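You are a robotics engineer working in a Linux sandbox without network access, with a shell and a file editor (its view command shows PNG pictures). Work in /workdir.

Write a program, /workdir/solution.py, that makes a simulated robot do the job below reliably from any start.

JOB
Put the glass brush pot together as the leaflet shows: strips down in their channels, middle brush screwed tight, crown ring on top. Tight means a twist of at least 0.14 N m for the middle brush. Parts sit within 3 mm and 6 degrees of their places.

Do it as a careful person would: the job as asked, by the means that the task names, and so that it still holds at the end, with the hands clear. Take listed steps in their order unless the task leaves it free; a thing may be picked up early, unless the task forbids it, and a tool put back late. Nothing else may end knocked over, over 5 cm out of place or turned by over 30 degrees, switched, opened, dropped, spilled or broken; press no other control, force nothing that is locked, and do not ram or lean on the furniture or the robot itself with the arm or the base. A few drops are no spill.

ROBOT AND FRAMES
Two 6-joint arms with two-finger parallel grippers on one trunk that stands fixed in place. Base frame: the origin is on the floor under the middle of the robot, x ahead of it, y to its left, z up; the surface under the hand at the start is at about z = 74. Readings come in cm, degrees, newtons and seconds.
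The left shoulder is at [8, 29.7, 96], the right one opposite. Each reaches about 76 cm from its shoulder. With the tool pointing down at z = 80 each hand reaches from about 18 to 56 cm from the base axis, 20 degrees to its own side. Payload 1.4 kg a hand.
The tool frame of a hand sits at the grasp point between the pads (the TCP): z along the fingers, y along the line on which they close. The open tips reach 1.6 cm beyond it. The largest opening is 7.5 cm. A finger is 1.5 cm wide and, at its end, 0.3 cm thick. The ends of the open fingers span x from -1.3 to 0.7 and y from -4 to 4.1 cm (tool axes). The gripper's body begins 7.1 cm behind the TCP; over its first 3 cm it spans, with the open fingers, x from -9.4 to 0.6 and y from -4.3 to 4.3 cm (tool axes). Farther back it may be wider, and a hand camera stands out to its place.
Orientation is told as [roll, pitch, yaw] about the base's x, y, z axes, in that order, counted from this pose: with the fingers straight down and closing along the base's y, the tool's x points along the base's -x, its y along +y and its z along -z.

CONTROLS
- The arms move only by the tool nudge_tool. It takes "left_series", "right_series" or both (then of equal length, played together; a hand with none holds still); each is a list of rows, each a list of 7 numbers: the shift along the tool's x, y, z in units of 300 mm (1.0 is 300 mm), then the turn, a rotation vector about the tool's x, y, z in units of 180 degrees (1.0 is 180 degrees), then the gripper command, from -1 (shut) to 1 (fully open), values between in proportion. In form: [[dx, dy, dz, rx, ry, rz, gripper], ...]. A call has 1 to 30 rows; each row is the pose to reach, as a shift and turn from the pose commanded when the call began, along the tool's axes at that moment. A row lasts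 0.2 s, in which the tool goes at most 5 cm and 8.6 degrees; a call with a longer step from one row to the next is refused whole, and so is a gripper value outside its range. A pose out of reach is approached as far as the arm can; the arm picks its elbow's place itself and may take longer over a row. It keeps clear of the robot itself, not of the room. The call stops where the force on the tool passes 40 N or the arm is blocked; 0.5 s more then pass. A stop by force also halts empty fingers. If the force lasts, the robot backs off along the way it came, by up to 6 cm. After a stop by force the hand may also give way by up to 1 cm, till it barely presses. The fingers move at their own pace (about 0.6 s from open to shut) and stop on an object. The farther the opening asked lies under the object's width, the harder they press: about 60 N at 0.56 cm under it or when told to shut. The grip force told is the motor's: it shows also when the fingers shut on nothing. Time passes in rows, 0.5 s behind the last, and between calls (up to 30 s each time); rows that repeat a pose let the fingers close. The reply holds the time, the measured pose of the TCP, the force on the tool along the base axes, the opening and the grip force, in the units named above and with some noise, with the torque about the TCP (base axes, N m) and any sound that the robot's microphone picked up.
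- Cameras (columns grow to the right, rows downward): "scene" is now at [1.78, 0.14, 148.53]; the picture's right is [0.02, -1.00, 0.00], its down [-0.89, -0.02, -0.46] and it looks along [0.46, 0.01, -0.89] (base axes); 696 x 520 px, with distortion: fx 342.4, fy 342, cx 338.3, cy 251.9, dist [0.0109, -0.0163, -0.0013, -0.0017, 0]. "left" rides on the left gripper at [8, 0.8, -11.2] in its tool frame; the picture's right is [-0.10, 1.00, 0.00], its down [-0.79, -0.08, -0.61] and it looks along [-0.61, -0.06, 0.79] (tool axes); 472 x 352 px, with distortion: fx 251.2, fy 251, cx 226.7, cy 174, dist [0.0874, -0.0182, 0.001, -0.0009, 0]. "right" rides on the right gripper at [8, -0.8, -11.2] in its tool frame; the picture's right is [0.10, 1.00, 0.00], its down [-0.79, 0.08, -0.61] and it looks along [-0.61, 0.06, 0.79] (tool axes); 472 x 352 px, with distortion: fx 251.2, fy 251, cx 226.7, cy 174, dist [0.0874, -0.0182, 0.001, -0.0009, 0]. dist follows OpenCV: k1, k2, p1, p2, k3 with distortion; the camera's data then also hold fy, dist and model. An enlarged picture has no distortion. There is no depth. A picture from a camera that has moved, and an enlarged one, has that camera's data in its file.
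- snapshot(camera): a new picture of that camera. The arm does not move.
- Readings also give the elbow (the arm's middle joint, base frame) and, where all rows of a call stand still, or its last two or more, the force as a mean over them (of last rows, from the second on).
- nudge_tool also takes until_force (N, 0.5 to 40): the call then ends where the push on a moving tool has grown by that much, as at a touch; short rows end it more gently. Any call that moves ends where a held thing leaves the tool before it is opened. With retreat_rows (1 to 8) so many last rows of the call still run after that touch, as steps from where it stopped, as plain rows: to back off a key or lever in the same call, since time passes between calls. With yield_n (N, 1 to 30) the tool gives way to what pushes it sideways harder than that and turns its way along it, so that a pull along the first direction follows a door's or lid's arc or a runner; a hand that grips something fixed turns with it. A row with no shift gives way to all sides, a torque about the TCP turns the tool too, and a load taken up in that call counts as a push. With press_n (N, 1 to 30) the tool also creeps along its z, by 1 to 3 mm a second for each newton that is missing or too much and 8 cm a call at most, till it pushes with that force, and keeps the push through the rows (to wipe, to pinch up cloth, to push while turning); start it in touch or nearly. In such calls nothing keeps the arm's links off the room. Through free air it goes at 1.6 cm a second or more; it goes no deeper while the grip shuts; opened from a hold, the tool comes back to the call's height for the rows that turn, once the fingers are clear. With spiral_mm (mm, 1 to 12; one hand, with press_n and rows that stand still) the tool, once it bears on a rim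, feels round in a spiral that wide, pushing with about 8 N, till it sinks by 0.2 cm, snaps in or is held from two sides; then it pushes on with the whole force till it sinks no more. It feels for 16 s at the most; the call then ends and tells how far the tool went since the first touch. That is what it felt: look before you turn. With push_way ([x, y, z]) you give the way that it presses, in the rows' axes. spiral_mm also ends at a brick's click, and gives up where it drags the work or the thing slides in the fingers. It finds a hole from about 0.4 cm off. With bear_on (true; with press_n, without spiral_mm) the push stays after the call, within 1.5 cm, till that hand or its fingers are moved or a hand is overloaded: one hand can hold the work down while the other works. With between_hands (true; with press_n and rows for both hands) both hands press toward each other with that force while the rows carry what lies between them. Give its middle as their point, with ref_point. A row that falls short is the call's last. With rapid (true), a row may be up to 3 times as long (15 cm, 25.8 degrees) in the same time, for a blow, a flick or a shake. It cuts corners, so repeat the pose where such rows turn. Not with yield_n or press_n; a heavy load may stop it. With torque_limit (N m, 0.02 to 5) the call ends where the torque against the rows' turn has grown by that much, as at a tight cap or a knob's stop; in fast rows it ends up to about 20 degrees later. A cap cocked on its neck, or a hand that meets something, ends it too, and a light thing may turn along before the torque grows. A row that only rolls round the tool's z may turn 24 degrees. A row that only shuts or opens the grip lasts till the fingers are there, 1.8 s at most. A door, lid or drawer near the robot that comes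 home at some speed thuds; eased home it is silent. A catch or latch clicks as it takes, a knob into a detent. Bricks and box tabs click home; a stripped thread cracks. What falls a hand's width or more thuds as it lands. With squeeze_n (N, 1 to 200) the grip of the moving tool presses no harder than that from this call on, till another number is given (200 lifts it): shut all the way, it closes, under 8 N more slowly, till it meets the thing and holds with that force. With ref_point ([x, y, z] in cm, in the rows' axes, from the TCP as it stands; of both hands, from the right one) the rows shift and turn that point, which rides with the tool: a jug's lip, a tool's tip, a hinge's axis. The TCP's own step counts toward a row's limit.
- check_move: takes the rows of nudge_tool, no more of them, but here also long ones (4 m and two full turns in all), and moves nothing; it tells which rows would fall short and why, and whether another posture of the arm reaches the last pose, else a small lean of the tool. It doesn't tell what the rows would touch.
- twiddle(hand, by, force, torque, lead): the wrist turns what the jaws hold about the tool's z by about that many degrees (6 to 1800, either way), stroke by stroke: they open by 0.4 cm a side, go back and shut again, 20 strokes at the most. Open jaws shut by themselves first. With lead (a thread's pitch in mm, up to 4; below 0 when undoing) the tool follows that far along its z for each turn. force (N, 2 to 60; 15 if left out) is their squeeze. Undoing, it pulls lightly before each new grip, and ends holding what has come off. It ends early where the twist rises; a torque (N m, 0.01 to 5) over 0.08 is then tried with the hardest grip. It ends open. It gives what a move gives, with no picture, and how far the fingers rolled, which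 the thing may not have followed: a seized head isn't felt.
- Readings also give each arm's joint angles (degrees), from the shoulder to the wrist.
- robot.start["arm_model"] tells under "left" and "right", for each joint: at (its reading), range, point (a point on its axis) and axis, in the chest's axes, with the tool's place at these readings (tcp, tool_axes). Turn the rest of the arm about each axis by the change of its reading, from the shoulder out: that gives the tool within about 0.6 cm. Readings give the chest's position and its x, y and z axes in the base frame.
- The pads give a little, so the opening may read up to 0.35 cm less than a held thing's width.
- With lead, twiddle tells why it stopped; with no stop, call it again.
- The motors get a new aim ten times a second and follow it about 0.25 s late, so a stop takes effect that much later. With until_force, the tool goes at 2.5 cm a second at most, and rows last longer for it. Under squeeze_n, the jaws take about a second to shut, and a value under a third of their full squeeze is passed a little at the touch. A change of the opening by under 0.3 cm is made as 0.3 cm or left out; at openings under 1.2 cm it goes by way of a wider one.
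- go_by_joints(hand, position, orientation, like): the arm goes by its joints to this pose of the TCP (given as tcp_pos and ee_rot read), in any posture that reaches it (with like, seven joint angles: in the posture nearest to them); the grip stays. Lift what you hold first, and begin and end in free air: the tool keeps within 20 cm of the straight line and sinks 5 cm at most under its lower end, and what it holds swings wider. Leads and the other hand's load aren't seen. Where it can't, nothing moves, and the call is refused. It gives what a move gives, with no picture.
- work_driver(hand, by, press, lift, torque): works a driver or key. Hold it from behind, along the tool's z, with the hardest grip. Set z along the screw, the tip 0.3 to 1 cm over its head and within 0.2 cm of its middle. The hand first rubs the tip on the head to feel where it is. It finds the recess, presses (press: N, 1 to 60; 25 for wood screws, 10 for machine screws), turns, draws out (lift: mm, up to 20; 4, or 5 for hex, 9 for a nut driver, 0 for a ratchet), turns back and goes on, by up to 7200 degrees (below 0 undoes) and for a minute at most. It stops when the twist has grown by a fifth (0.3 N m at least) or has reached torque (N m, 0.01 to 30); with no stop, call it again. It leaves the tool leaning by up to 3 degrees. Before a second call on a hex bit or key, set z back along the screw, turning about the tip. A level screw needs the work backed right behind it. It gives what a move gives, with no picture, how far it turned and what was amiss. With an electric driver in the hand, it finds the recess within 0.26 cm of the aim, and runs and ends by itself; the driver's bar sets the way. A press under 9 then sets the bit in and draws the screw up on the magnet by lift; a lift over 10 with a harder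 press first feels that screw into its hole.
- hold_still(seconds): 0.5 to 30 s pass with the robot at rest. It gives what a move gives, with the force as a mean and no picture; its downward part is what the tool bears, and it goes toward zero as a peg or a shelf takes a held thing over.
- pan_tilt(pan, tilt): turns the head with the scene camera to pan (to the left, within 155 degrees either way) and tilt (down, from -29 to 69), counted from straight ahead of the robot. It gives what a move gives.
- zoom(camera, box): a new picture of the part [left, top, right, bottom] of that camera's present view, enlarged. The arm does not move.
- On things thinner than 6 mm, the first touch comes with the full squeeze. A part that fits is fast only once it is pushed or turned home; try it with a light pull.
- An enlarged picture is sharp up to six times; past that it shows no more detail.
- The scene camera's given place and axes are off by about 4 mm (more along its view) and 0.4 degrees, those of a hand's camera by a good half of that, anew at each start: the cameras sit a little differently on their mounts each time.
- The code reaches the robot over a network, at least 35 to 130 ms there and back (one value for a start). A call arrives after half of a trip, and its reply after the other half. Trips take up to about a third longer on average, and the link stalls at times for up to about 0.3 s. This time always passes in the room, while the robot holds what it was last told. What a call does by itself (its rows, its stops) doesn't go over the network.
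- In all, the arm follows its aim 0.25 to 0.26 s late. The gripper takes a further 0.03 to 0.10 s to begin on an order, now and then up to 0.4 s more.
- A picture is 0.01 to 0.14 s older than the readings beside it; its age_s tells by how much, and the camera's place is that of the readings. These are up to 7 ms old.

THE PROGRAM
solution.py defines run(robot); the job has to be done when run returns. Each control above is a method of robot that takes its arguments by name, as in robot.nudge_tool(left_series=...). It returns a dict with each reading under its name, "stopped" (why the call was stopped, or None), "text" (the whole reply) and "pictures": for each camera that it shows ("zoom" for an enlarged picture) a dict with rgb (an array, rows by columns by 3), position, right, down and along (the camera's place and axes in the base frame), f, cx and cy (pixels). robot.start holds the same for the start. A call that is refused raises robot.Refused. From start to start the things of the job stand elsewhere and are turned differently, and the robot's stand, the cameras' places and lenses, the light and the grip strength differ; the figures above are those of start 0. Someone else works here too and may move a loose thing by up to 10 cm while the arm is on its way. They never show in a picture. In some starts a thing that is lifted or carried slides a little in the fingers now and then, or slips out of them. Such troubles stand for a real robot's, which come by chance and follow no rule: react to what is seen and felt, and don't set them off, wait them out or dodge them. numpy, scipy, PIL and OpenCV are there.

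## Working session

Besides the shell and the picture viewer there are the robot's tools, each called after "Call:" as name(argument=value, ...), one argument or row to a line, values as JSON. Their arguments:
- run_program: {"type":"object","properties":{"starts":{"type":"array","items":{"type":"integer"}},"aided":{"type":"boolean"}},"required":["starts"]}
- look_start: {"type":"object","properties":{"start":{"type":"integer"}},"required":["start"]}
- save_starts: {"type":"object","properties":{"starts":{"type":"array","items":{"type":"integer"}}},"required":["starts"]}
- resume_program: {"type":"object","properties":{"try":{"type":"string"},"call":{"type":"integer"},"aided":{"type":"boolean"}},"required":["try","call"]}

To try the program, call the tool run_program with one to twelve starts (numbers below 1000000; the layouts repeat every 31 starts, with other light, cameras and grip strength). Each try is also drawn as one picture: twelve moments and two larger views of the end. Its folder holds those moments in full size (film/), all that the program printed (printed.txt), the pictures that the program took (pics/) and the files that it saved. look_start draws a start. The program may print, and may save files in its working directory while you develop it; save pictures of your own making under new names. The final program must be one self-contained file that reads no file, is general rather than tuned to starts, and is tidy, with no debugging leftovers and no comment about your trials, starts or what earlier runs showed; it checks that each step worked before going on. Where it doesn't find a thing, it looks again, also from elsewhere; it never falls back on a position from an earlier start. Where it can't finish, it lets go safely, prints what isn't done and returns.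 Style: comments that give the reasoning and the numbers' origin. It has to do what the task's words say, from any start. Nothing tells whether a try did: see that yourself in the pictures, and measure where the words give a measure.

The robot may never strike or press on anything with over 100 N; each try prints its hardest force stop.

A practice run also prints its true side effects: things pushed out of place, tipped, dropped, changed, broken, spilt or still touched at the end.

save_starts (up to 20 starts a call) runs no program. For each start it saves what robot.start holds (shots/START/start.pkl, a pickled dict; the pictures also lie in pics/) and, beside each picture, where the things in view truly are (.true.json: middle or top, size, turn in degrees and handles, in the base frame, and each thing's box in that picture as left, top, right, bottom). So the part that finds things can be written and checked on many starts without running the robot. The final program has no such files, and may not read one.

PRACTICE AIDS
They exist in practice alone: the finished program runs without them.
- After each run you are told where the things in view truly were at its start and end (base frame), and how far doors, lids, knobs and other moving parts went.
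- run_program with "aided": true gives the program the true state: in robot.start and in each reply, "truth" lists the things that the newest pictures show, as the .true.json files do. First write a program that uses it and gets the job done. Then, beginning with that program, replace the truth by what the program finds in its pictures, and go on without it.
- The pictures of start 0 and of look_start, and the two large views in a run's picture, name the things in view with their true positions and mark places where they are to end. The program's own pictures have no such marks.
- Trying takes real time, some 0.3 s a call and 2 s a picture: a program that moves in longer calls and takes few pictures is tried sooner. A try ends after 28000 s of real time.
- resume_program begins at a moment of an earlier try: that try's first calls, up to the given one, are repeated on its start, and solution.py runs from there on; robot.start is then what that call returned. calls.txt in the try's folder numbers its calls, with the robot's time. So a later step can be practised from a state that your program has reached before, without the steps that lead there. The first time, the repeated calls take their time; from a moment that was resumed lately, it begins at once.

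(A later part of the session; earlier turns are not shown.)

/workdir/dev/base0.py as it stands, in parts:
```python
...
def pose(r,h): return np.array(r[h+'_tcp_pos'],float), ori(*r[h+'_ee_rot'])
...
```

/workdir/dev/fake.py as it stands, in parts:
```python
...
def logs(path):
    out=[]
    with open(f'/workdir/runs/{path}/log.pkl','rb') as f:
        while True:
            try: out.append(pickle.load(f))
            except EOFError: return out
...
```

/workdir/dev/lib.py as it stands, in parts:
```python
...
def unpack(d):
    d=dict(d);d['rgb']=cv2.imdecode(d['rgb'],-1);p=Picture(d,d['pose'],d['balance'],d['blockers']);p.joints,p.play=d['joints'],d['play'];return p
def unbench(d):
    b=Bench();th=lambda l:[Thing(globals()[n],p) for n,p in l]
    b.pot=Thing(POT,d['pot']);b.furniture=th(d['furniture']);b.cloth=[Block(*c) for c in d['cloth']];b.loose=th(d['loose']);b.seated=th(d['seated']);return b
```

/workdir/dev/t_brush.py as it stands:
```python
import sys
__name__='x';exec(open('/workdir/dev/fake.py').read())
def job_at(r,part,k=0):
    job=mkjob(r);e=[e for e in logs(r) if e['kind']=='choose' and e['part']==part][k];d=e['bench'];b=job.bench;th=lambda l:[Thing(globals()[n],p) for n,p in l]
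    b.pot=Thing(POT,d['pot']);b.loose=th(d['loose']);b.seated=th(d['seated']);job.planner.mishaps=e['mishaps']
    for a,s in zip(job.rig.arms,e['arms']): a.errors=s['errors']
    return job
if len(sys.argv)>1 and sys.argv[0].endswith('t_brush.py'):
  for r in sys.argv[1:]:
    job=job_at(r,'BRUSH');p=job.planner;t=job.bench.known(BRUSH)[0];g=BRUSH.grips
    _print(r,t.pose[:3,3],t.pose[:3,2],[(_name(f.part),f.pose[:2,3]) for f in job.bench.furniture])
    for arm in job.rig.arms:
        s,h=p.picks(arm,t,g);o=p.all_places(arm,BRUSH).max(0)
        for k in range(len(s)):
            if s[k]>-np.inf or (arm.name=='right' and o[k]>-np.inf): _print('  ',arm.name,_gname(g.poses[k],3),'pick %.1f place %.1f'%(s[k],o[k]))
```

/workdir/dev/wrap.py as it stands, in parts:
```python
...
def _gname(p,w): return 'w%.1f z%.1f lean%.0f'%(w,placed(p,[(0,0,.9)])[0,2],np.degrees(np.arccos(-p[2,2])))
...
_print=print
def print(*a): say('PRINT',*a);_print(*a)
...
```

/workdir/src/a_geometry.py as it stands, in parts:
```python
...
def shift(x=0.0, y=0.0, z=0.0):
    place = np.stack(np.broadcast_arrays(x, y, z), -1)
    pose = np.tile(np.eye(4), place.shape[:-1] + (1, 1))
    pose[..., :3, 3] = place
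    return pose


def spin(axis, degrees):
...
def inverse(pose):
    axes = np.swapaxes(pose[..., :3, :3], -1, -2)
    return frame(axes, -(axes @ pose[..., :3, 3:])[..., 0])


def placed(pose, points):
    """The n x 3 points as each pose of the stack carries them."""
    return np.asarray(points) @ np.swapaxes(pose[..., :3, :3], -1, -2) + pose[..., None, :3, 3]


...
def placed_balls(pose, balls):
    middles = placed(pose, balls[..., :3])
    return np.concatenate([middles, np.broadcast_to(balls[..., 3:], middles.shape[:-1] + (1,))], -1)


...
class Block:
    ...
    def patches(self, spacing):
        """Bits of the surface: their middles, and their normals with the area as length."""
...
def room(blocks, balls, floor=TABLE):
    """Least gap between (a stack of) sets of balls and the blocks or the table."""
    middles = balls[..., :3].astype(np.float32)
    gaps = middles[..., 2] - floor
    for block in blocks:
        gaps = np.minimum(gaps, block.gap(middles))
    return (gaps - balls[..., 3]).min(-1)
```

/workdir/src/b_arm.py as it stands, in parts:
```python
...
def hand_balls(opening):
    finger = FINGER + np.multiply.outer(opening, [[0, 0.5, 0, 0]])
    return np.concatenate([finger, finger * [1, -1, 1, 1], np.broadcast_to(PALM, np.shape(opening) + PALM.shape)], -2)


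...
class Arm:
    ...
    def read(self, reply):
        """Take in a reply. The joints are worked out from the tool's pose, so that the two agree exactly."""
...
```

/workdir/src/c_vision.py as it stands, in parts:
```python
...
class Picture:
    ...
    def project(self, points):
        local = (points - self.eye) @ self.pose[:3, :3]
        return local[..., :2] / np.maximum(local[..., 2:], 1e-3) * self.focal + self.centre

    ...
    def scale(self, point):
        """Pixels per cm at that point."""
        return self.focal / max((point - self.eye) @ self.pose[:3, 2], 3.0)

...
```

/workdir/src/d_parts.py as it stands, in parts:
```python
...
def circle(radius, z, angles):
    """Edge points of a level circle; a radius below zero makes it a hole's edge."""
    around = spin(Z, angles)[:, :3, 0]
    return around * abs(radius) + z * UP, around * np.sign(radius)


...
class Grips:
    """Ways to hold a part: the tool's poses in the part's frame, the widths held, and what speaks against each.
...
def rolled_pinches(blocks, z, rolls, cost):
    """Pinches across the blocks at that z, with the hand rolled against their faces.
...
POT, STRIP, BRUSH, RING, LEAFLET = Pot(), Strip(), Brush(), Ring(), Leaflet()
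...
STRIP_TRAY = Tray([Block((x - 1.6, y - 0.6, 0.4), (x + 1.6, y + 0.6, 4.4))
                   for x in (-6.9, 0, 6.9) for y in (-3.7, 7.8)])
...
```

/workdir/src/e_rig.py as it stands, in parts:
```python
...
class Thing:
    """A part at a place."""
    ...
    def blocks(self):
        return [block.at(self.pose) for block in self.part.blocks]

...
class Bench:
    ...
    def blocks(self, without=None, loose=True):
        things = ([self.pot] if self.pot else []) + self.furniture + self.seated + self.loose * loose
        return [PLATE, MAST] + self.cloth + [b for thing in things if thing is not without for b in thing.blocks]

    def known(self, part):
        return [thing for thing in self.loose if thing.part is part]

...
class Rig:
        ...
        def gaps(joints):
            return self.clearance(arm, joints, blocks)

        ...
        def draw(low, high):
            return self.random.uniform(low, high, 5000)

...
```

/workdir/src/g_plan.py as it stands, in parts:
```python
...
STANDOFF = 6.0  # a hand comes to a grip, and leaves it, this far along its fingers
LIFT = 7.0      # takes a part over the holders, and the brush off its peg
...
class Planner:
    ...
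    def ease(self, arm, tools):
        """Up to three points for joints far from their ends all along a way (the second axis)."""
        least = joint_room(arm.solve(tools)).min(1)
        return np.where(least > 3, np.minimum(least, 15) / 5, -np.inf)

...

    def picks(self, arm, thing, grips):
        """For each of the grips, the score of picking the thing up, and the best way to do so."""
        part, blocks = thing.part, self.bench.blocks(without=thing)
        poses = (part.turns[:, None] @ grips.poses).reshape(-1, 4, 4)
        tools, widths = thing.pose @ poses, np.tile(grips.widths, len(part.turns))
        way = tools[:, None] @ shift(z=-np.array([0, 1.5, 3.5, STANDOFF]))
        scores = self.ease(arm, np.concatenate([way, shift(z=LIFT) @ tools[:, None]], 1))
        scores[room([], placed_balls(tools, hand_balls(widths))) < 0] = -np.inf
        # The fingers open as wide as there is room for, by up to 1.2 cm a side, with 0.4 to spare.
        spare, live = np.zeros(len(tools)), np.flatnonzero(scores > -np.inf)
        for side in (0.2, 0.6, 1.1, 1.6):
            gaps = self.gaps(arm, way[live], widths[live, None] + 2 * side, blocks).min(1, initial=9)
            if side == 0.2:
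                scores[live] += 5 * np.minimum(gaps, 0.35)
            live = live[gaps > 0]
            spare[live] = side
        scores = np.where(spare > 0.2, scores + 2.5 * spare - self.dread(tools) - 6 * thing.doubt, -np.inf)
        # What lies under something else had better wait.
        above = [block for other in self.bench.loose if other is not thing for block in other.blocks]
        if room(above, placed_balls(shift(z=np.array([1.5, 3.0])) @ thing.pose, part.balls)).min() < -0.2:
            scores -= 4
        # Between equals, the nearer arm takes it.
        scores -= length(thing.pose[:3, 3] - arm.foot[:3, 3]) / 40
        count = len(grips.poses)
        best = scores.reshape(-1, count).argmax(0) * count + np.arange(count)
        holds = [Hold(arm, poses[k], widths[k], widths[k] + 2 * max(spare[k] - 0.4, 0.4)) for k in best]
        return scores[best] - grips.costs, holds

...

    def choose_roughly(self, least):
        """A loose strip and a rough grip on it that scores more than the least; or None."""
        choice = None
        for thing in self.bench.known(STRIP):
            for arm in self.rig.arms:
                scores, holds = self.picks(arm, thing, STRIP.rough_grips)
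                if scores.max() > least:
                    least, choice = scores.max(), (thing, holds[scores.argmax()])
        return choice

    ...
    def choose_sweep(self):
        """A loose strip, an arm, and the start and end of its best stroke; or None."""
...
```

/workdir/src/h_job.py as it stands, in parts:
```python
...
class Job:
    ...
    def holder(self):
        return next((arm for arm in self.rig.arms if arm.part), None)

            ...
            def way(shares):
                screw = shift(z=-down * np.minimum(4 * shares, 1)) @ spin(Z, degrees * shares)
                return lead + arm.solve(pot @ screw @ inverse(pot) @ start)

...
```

View /workdir/view/a.png

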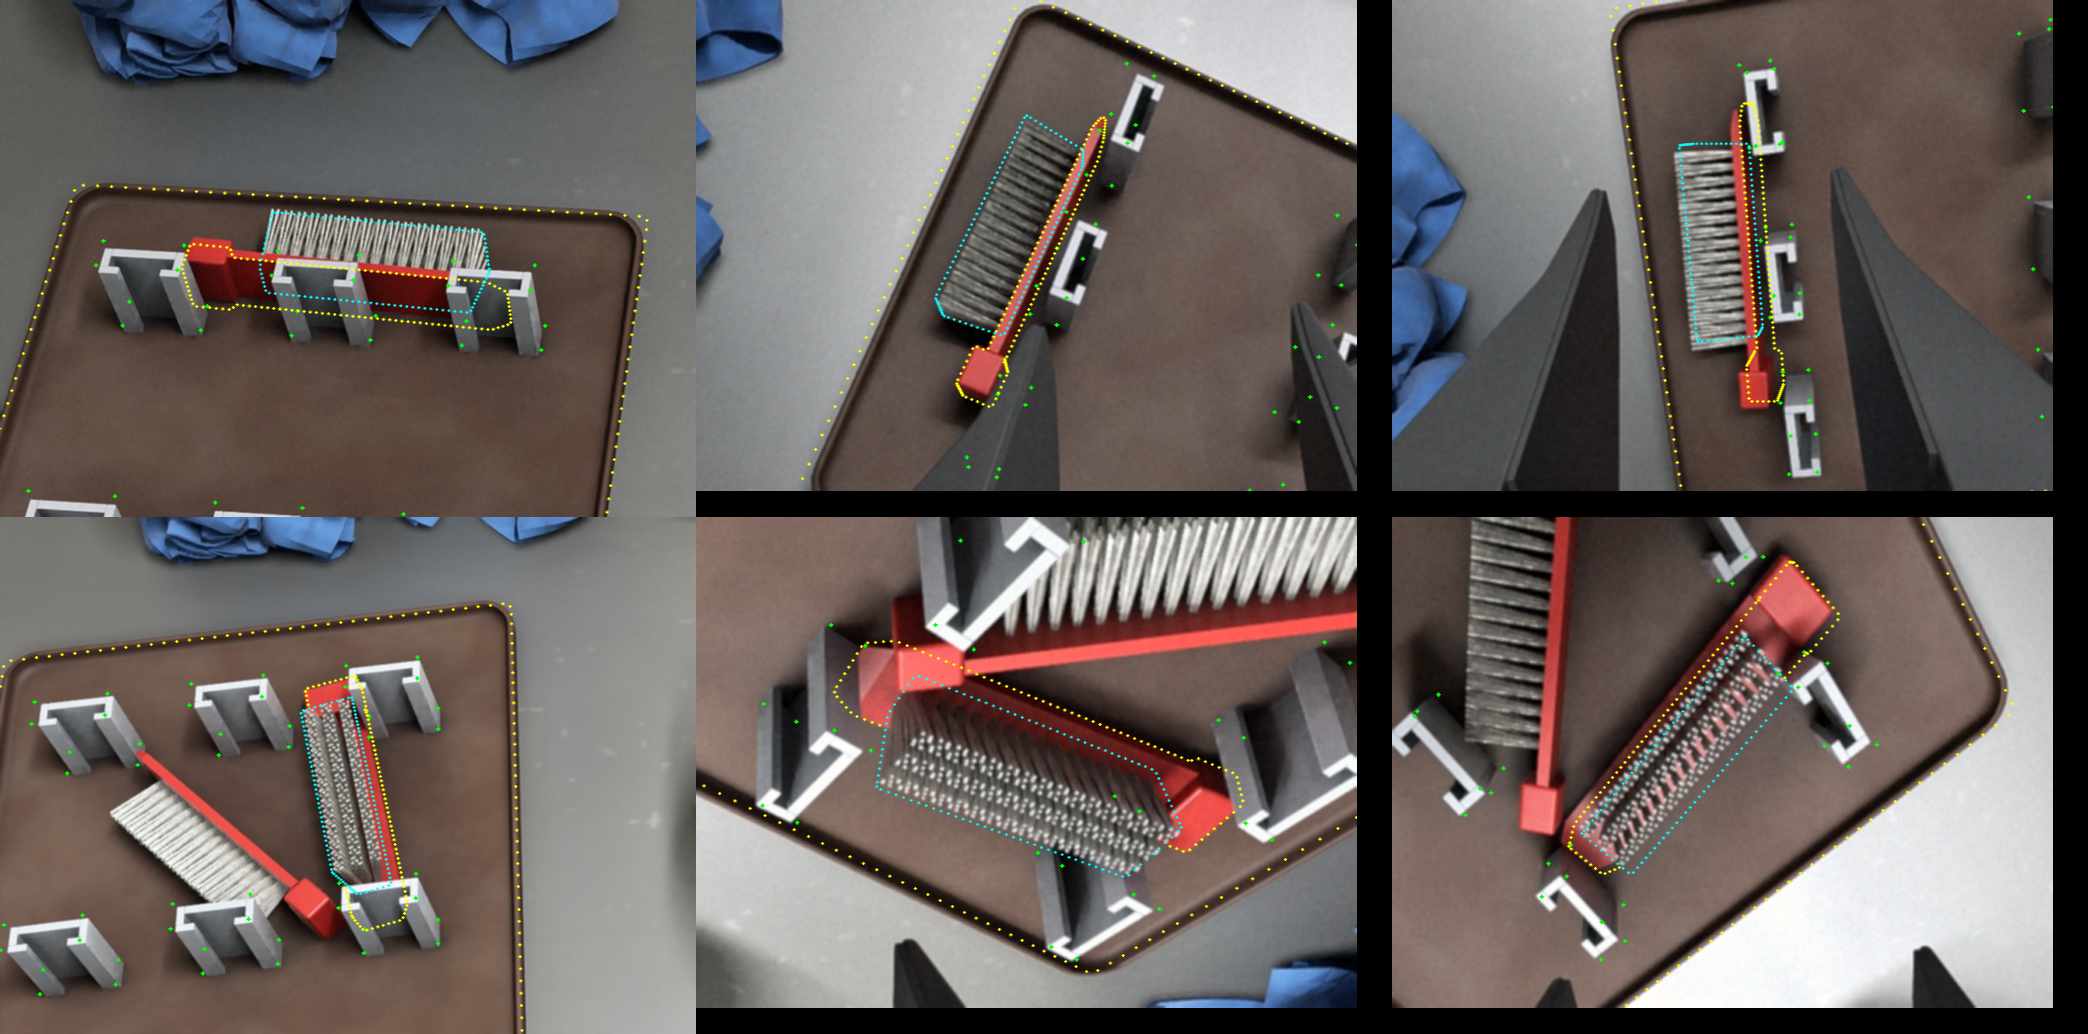

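```bash
cd /workdir && cat > /tmp/t.py <<'EOF'
from dev.lib import *
L=log('024_start96')
tk=[e for e in L if e['kind']=='take' and e['n']==291][0];rc=[e for e in L if e['kind']=='recognise' and e['n']==293][0]
b=unbench(tk['bench']);p=unpack(rc['pictures'][0])
tray=[t for t in b.furniture if t.part is STRIP_TRAY][0]
im=draw(p,[(STRIP_TRAY,tray.pose)]+[(STRIP,t.pose) for t in b.loose if t.part is STRIP],2.2)
tool=rc['pose']@tk['hold']
balls=placed_balls(tool,hand_balls(5.5))
for x in balls[balls[:,2]<79]:
    u=(p.project(x[:3])+.5)*2.2;cv2.circle(im,tuple(u.astype(int).tolist()),int(x[3]*p.scale(x[:3])*2.2),(255,0,255),1)
cv2.imwrite('view/a.png',im[...,::-1])
for t in b.loose:
    if t.part is STRIP: print(placed(t.pose,[STRIP.middle]),t.pose[:3,0],t.pose[:3,2],room(t.blocks,balls,0),room(t.blocks,placed_balls(tk['pose']@tk['hold'],hand_balls(5.5)),0))
print('tray',[round(float(room([k],balls,0)),2) for k in tray.blocks],[round(float(room([k],placed_balls(tk['pose']@tk['hold'],hand_balls(5.5)),0)),2) for k in tray.blocks])
for e in L:
    if e['kind']=='send' and 293<e['n']<306: print(e['n'],e['force'],e['gap'])
EOF
./py /tmp/t.py
```

```text
[[46.06 33.1  75.41]] [-0.72  0.67 -0.18] [-0.68 -0.73  0.  ] 0.9251424607027912 1.1499990317694195
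[[49.09 27.86 76.04]] [-0.01 -0.06  1.  ] [0.95 0.31 0.03] 1.9966649817439448 2.101704893301521
tray [-0.37, 11.26, 8.45, 4.22, 10.01, 0.44, 2.86, 2.37, 1.63, 6.68, 5.88] [0.12, 11.56, 8.21, 4.9, 10.13, 0.86, 2.96, 2.38, 1.45, 6.67, 5.92]
294 [ 0.  -0.6  1.4] 5.5
295 [-1.3 -0.5  0.6] 5.5
296 [-3.5 -0.3  3.1] 5.5
297 [-4.   0.8  4.4] 5.5
298 [3.2 1.9 4.4] 5.5
299 [2.5 4.4 5.2] 5.5
300 [-4.1  1.7  9.5] 5.5
301 [-3.6  2.8  9.5] 5.5
302 [-4.5  2.  11.3] 5.5
303 [-0.5  0.5  0.8] 4.66
304 [-0.5  0.1  1.2] 6.07
305 [ 5.1  0.8 -1.4] 6.07
```

View /workdir/view/a.png

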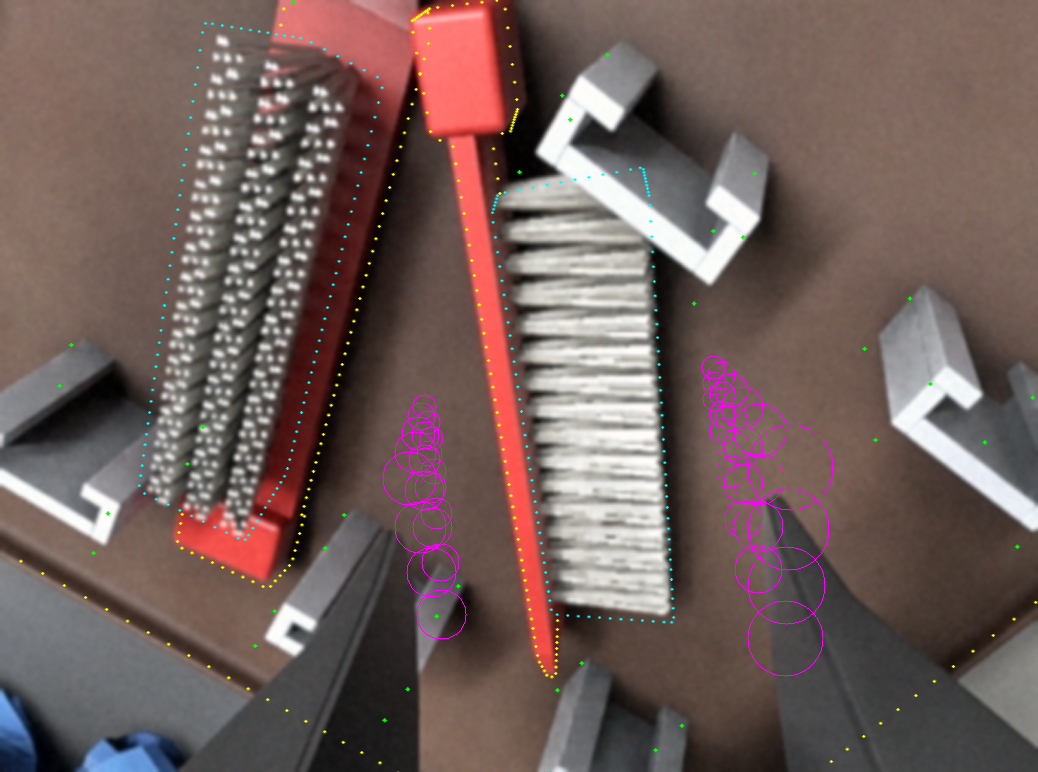

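```bash
cd /workdir && cat > dev/t_tight.py <<'EOF'
import sys
ARGS=sys.argv[1:];sys.argv=['x'];exec(open('/workdir/dev/t_brush.py').read())
r='024_start113'
ch=[e for e in logs(r) if e['kind']=='choose' and e['part']=='STRIP']
rng=np.random.default_rng(1)
t0=_time.process_time()
pinches=[]
for z in np.arange(2.5,9.6,0.25): pinches+=rolled_pinches([STRIP.BLADE,STRIP.BRISTLES],z,[a+b for a in(90,270) for b in np.arange(-20,21,5)],0.0)
for z in np.arange(11.5,13,0.25): pinches+=rolled_pinches([STRIP.HEAD],z,[a+b for a in(90,270) for b in np.arange(-30,31,5)],0.0)
G=Grips(STRIP,pinches,np.arange(60,121,7.5));_print(len(G.poses),_time.process_time()-t0)
def clear(job,arm,thing,G):
    p=job.planner;blocks=job.bench.blocks(without=thing)
    tools=thing.pose@G.poses;way=tools[:,None]@shift(z=-np.array([0,1.5,3.5,STANDOFF]))
    e=p.ease(arm,np.concatenate([way,shift(z=LIFT)@tools[:,None]],1));live=np.flatnonzero(e>-np.inf)
    g=np.minimum(*[p.gaps(arm,way[live],G.widths[live,None]+s,blocks).min(1,initial=9) for s in(0.2,0.8)])
    o=np.argsort(-g)[:3]
    return len(live),[(round(float(g[k]),2),_gname(G.poses[live[k]],G.widths[live[k]]),'roll %.0f'%np.degrees(np.arctan2(G.poses[live[k]][1,1],G.poses[live[k]][0,1])),round(float(e[live[k]]),1)) for k in o]
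for k in range(-5,0):
    job=job_at(r,'STRIP',k);thing=job.bench.known(STRIP)[0]
    _print(placed(thing.pose,[STRIP.middle]),'gap to tray fittings',[round(float(room([b],placed_balls(thing.pose,STRIP.balls),0)),2) for b in job.bench.furniture[1].blocks[5:]])
    for n,g in(('square',STRIP.grips),('rough',STRIP.rough_grips),('fine',G)): _print('  ',n,clear(job,job.rig.left,thing,g))
EOF
./py dev/t_tight.py
```

```text
Still running in the background as job /tmp/bash_jobs.1000/c85b2c55538f (pid 11025).
```

```bash
cat /tmp/bash_jobs.1000/c85b2c55538f/stdout /tmp/bash_jobs.1000/c85b2c55538f/stderr; free -m; ps aux --sort=-%mem | head -3 | cut -c1-150
```

```text
               total        used        free      shared  buff/cache   available
Mem:            3984         798        3206          13         208        3186
Swap:              0           0           0
USER       PID %CPU %MEM    VSZ   RSS TTY      STAT START   TIME COMMAND
```

```bash
kill -- -$(cat /tmp/bash_jobs.1000/c85b2c55538f/pid); cd /workdir && cat py && python - <<'EOF'
s=open('dev/t_tight.py').read()
s=s.replace("np.arange(2.5,9.6,0.25)","np.arange(2.5,9.6,0.5)").replace("np.arange(11.5,13,0.25)","np.arange(11.5,13,0.5)").replace("range(-5,0)","(-4,-1)")
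s=s.replace("    g=np.minimum(*","""    tray=job.bench.furniture[1].blocks[8:]+job.bench.furniture[1].blocks[5:8]
    pre=room(tray,placed_balls(tools[live],hand_balls(G.widths[live]+0.8)[:,:64]));n=len(live);live=live[np.argsort(-pre)[:100]]
    g=np.minimum(*""").replace("return len(live)","return n")
open('dev/t_tight.py','w').write(s)
EOF
time PYTHONUNBUFFERED=1 timeout 500 ./py dev/t_tight.py
```

```text
#!/bin/bash
cd /workdir; PYTHONPATH=/workdir:$PYTHONPATH exec python "$@"
23077 12.363444067000001
[[57.93 18.22 75.28]] gap to tray fittings [11.38, -0.09, 11.25, -0.25, 11.01, -0.49]
   square (20, [(-3.09, 'w2.4 z2.9 lean135', 'roll 90', 0.7), (-3.37, 'w2.4 z5.9 lean120', 'roll -90', 0.8), (-3.38, 'w2.4 z2.9 lean120', 'roll -90', 1.9)])
   rough (1558, [(-0.16, 'w3.2 z3.7 lean75', 'roll -8', 0.8), (-0.31, 'w3.7 z3.6 lean90', 'roll -22', 3.0), (-0.35, 'w3.7 z3.7 lean75', 'roll -22', 3.0)])
   fine (3936, [(0.11, 'w2.0 z11.6 lean98', 'roll -30', 3.0), (0.08, 'w2.0 z11.6 lean90', 'roll -30', 3.0), (0.06, 'w2.0 z11.6 lean90', 'roll -30', 3.0)])
[[58.21 18.55 75.17]] gap to tray fittings [11.63, 0.13, 11.48, 0.0, 11.27, -0.23]
   square (18, [(-3.25, 'w2.4 z2.7 lean135', 'roll 90', 1.2), (-3.27, 'w2.4 z2.9 lean135', 'roll 90', 1.3), (-3.56, 'w2.4 z2.9 lean120', 'roll -90', 1.6)])
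   rough (1563, [(-0.14, 'w3.2 z3.7 lean75', 'roll -8', 0.8), (-0.35, 'w3.5 z3.7 lean75', 'roll -15', 2.9), (-0.36, 'w3.7 z3.6 lean90', 'roll -22', 3.0)])
   fine (3923, [(-0.13, 'w3.3 z3.2 lean68', 'roll -10', 2.0), (-0.16, 'w3.3 z8.9 lean90', 'roll 170', 2.0), (-0.17, 'w3.3 z4.6 lean90', 'roll -10', 1.0)])
real	0m25.749s
user	0m13.690s
sys	0m10.762s
```

```bash
cd /workdir && python - <<'EOF'
s=open('dev/t_tight.py').read()
a=s.index("pinches=[]");b=s.index("def clear")
s=s[:a]+'''pinches=[]
rolls=[r for r in np.arange(0,360,7.5) if r%90]
for z in (11.6,11.9,12.6,12.9): pinches+=rolled_pinches([STRIP.HEAD],z,rolls,0.0)
G=Grips(STRIP,pinches,np.arange(45,136,15));_print(len(G.poses),_time.process_time()-t0)
pinches=[]
for z in (2.5,3,4,4.5,5,5.5,6,6.5,7,7.5,8,9,9.5): pinches+=rolled_pinches([STRIP.BLADE,STRIP.BRISTLES],z,rolls,0.0)
H=Grips(STRIP,pinches,np.arange(60,121,15));_print(len(H.poses),_time.process_time()-t0)
'''+s[b:]
s=s.replace("('square',STRIP.grips),('rough',STRIP.rough_grips),('fine',G)","('head',G),('shank',H)").replace("(-4,-1)","(-5,-4,-3,-2,-1)")
open('dev/t_tight.py','w').write(s)
EOF
time PYTHONUNBUFFERED=1 timeout 500 ./py dev/t_tight.py
```

```text
7254 2.8351135880000005
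22426 12.314238876000001
[[58.04 18.37 75.29]] gap to tray fittings [11.46, -0.03, 11.35, -0.15, 11.13, -0.37]
   head (1777, [(-0.14, 'w2.0 z11.6 lean105', 'roll -30', 3.0), (-0.14, 'w2.4 z11.6 lean105', 'roll -38', 3.0), (-0.16, 'w1.4 z11.7 lean90', 'roll -8', 2.1)])
   shank (4620, [(-0.13, 'w3.2 z4.2 lean75', 'roll -8', 1.4), (-0.2, 'w3.2 z3.3 lean60', 'roll -8', 1.8), (-0.2, 'w3.2 z4.1 lean75', 'roll -8', 1.4)])
[[57.93 18.22 75.28]] gap to tray fittings [11.38, -0.09, 11.25, -0.25, 11.01, -0.49]
   head (1761, [(-0.01, 'w2.0 z11.6 lean105', 'roll -30', 3.0), (-0.02, 'w2.0 z11.7 lean90', 'roll -30', 3.0), (-0.04, 'w2.0 z11.7 lean90', 'roll -22', 3.0)])
   shank (4675, [(-0.01, 'w3.2 z4.2 lean75', 'roll -8', 0.9), (-0.07, 'w3.2 z3.3 lean60', 'roll -8', 1.5), (-0.2, 'w3.5 z4.2 lean75', 'roll -15', 2.9)])
[[58.22 18.42 75.26]] gap to tray fittings [11.64, 0.14, 11.51, 0.02, 11.29, -0.21]
   head (1771, [(-0.21, 'w2.4 z11.6 lean105', 'roll -38', 3.0), (-0.23, 'w1.4 z11.7 lean90', 'roll -8', 1.8), (-0.23, 'w1.4 z11.7 lean90', 'roll -8', 1.8)])
   shank (4661, [(-0.2, 'w3.2 z4.2 lean75', 'roll -8', 0.7), (-0.22, 'w3.2 z3.3 lean60', 'roll -8', 1.4), (-0.23, 'w3.2 z9.8 lean60', 'roll -8', 1.0)])
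[[58.15 18.41 75.26]] gap to tray fittings [11.57, 0.07, 11.45, -0.04, 11.24, -0.26]
   head (1765, [(-0.19, 'w2.0 z11.6 lean105', 'roll -30', 3.0), (-0.19, 'w2.4 z11.6 lean105', 'roll -38', 3.0), (-0.21, 'w1.4 z11.7 lean90', 'roll -8', 1.9)])
   shank (4653, [(-0.18, 'w3.2 z4.2 lean75', 'roll -8', 1.0), (-0.23, 'w3.2 z3.3 lean60', 'roll -8', 1.5), (-0.25, 'w3.2 z9.8 lean60', 'roll -8', 1.2)])
[[58.21 18.55 75.17]] gap to tray fittings [11.63, 0.13, 11.48, 0.0, 11.27, -0.23]
   head (1768, [(-0.34, 'w2.0 z11.6 lean105', 'roll -30', 3.0), (-0.34, 'w2.4 z11.6 lean105', 'roll -38', 3.0), (-0.36, 'w2.4 z11.3 lean120', 'roll 142', 2.9)])
   shank (4667, [(-0.1, 'w3.2 z9.8 lean60', 'roll -8', 1.1), (-0.16, 'w3.2 z8.9 lean90', 'roll 172', 1.3), (-0.16, 'w3.2 z8.9 lean90', 'roll 172', 1.3)])
real	0m31.157s
user	0m19.816s
sys	0m10.531s
```

```bash
cd /workdir && cat > /tmp/e.py <<'EOF'
from dev.ed import *
sub('g','''    def picks(self, arm, thing, grips):
        """For each of the grips, the score of picking the thing up, and the best way to do so."""''','''    def picks(self, arm, thing, grips, graze=0.0):
        """For each of the grips, the score of picking the thing up, and the best way to do so.

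        The fingers may be wider than their room by the graze.
        """''')
sub('g','''            live = live[gaps > 0]
            spare[live] = side''','''            live = live[gaps > (-graze if side < 1 else 0)]
            spare[live] = side''')
sub('g','''    def choose_roughly(self, least):''','''    def choose_roughly(self, least, graze=0.0):''')
sub('g','''self.picks(arm, thing, STRIP.rough_grips)''','''self.picks(arm, thing, STRIP.rough_grips, graze)''')
EOF
./py /tmp/e.py; cat > dev/t_dead.py <<'EOF'
import sys
ARGS=sys.argv[1:];sys.argv=['x'];exec(open('/workdir/dev/t_brush.py').read())
rng=np.random.default_rng(int(ARGS[0]));out=[]
rests=spin(Y,90)@spin(Z,[90,270,0,180])
for r in ARGS[2:]:
    job=job_at(r,'STRIP',0);b=job.bench;p=job.planner;tray=[t for t in b.furniture if t.part is STRIP_TRAY][0]
    keepl=[t for t in b.loose if t.part is not STRIP];cnt={}
    n=0
    while n<int(ARGS[1]):
        pose=spin(Z,rng.uniform(0,360))@rests[rng.choice(4,p=[.3,.3,.3,.1])]@shift(*-STRIP.middle)
        xy=placed(tray.pose,[(rng.uniform(-11,11),rng.uniform(-13,13),0)])[0];pose=shift(xy[0],xy[1])@pose
        pose[2,3]+=74.4-placed(pose,STRIP.corners)[:,2].min()
        pts=np.vstack([k.patches(0.5)[0] for k in STRIP.blocks]) if n==0 else pts
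        b.loose=list(keepl)
        if room(b.blocks(),np.c_[placed(pose,pts),np.zeros(len(pts))],0)<-0.02: continue
        n+=1;t=Thing(STRIP,pose);b.loose.append(t)
        if any(p.picks(a,t,STRIP.grips)[0].max()>-np.inf for a in job.rig.arms): k='square'
        elif p.choose_roughly(-np.inf): k='rough'
        else:
            k='sweep ' if p.choose_sweep() else 'nosweep '
            k+=next((str(g) for g in (0.2,0.4,0.6,0.9) if p.choose_roughly(-np.inf,g)),'none')
            out.append((r,pose,k));_print('   ',k,placed(inverse(tray.pose)@pose,[STRIP.middle])[0,:2].round(1),placed(pose,[STRIP.middle])[0].round(1),'z',pose[:2,2].round(2),'x',pose[:3,0].round(1),flush=True)
        cnt[k]=cnt.get(k,0)+1
    _print(r,tray.pose[:2,3].round(),cnt,flush=True)
    pickle.dump(out,open(f'/workdir/dev/dead{ARGS[0]}.pkl','wb'))
EOF
export OMP_NUM_THREADS=1 OPENBLAS_NUM_THREADS=1 MALLOC_TRIM_THRESHOLD_=1000000000 MALLOC_MMAP_THRESHOLD_=1000000000; (timeout 560 ./py dev/t_dead.py 1 60 024_start113 023_start111 024_start93 > /tmp/d1.txt 2>&1 &) ; timeout 560 ./py dev/t_dead.py 2 60 023_start107 023_start94 024_start79 > /tmp/d2.txt 2>&1; cat /tmp/d1.txt /tmp/d2.txt
```

```text
024_start113 [48. 20.] {'square': 55, 'rough': 5}
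    nosweep 0.4 [ 0.4 11.1] [66.9 23.5 76.1] z [-0.05  1.  ] x [-0.  0. -1.]
023_start111 [56. 24.] {'square': 51, 'rough': 8, 'nosweep 0.4': 1}
023_start107 [53. 28.] {'square': 56, 'rough': 4}
    nosweep 0.2 [ 3.4 11.7] [65.5 10.7 75.6] z [ 0.09 -1.  ] x [ 1.   0.1 -0. ]
023_start94 [54. 14.] {'square': 52, 'rough': 7, 'nosweep 0.2': 1}
024_start79 [52. 19.] {'square': 58, 'rough': 2}
```

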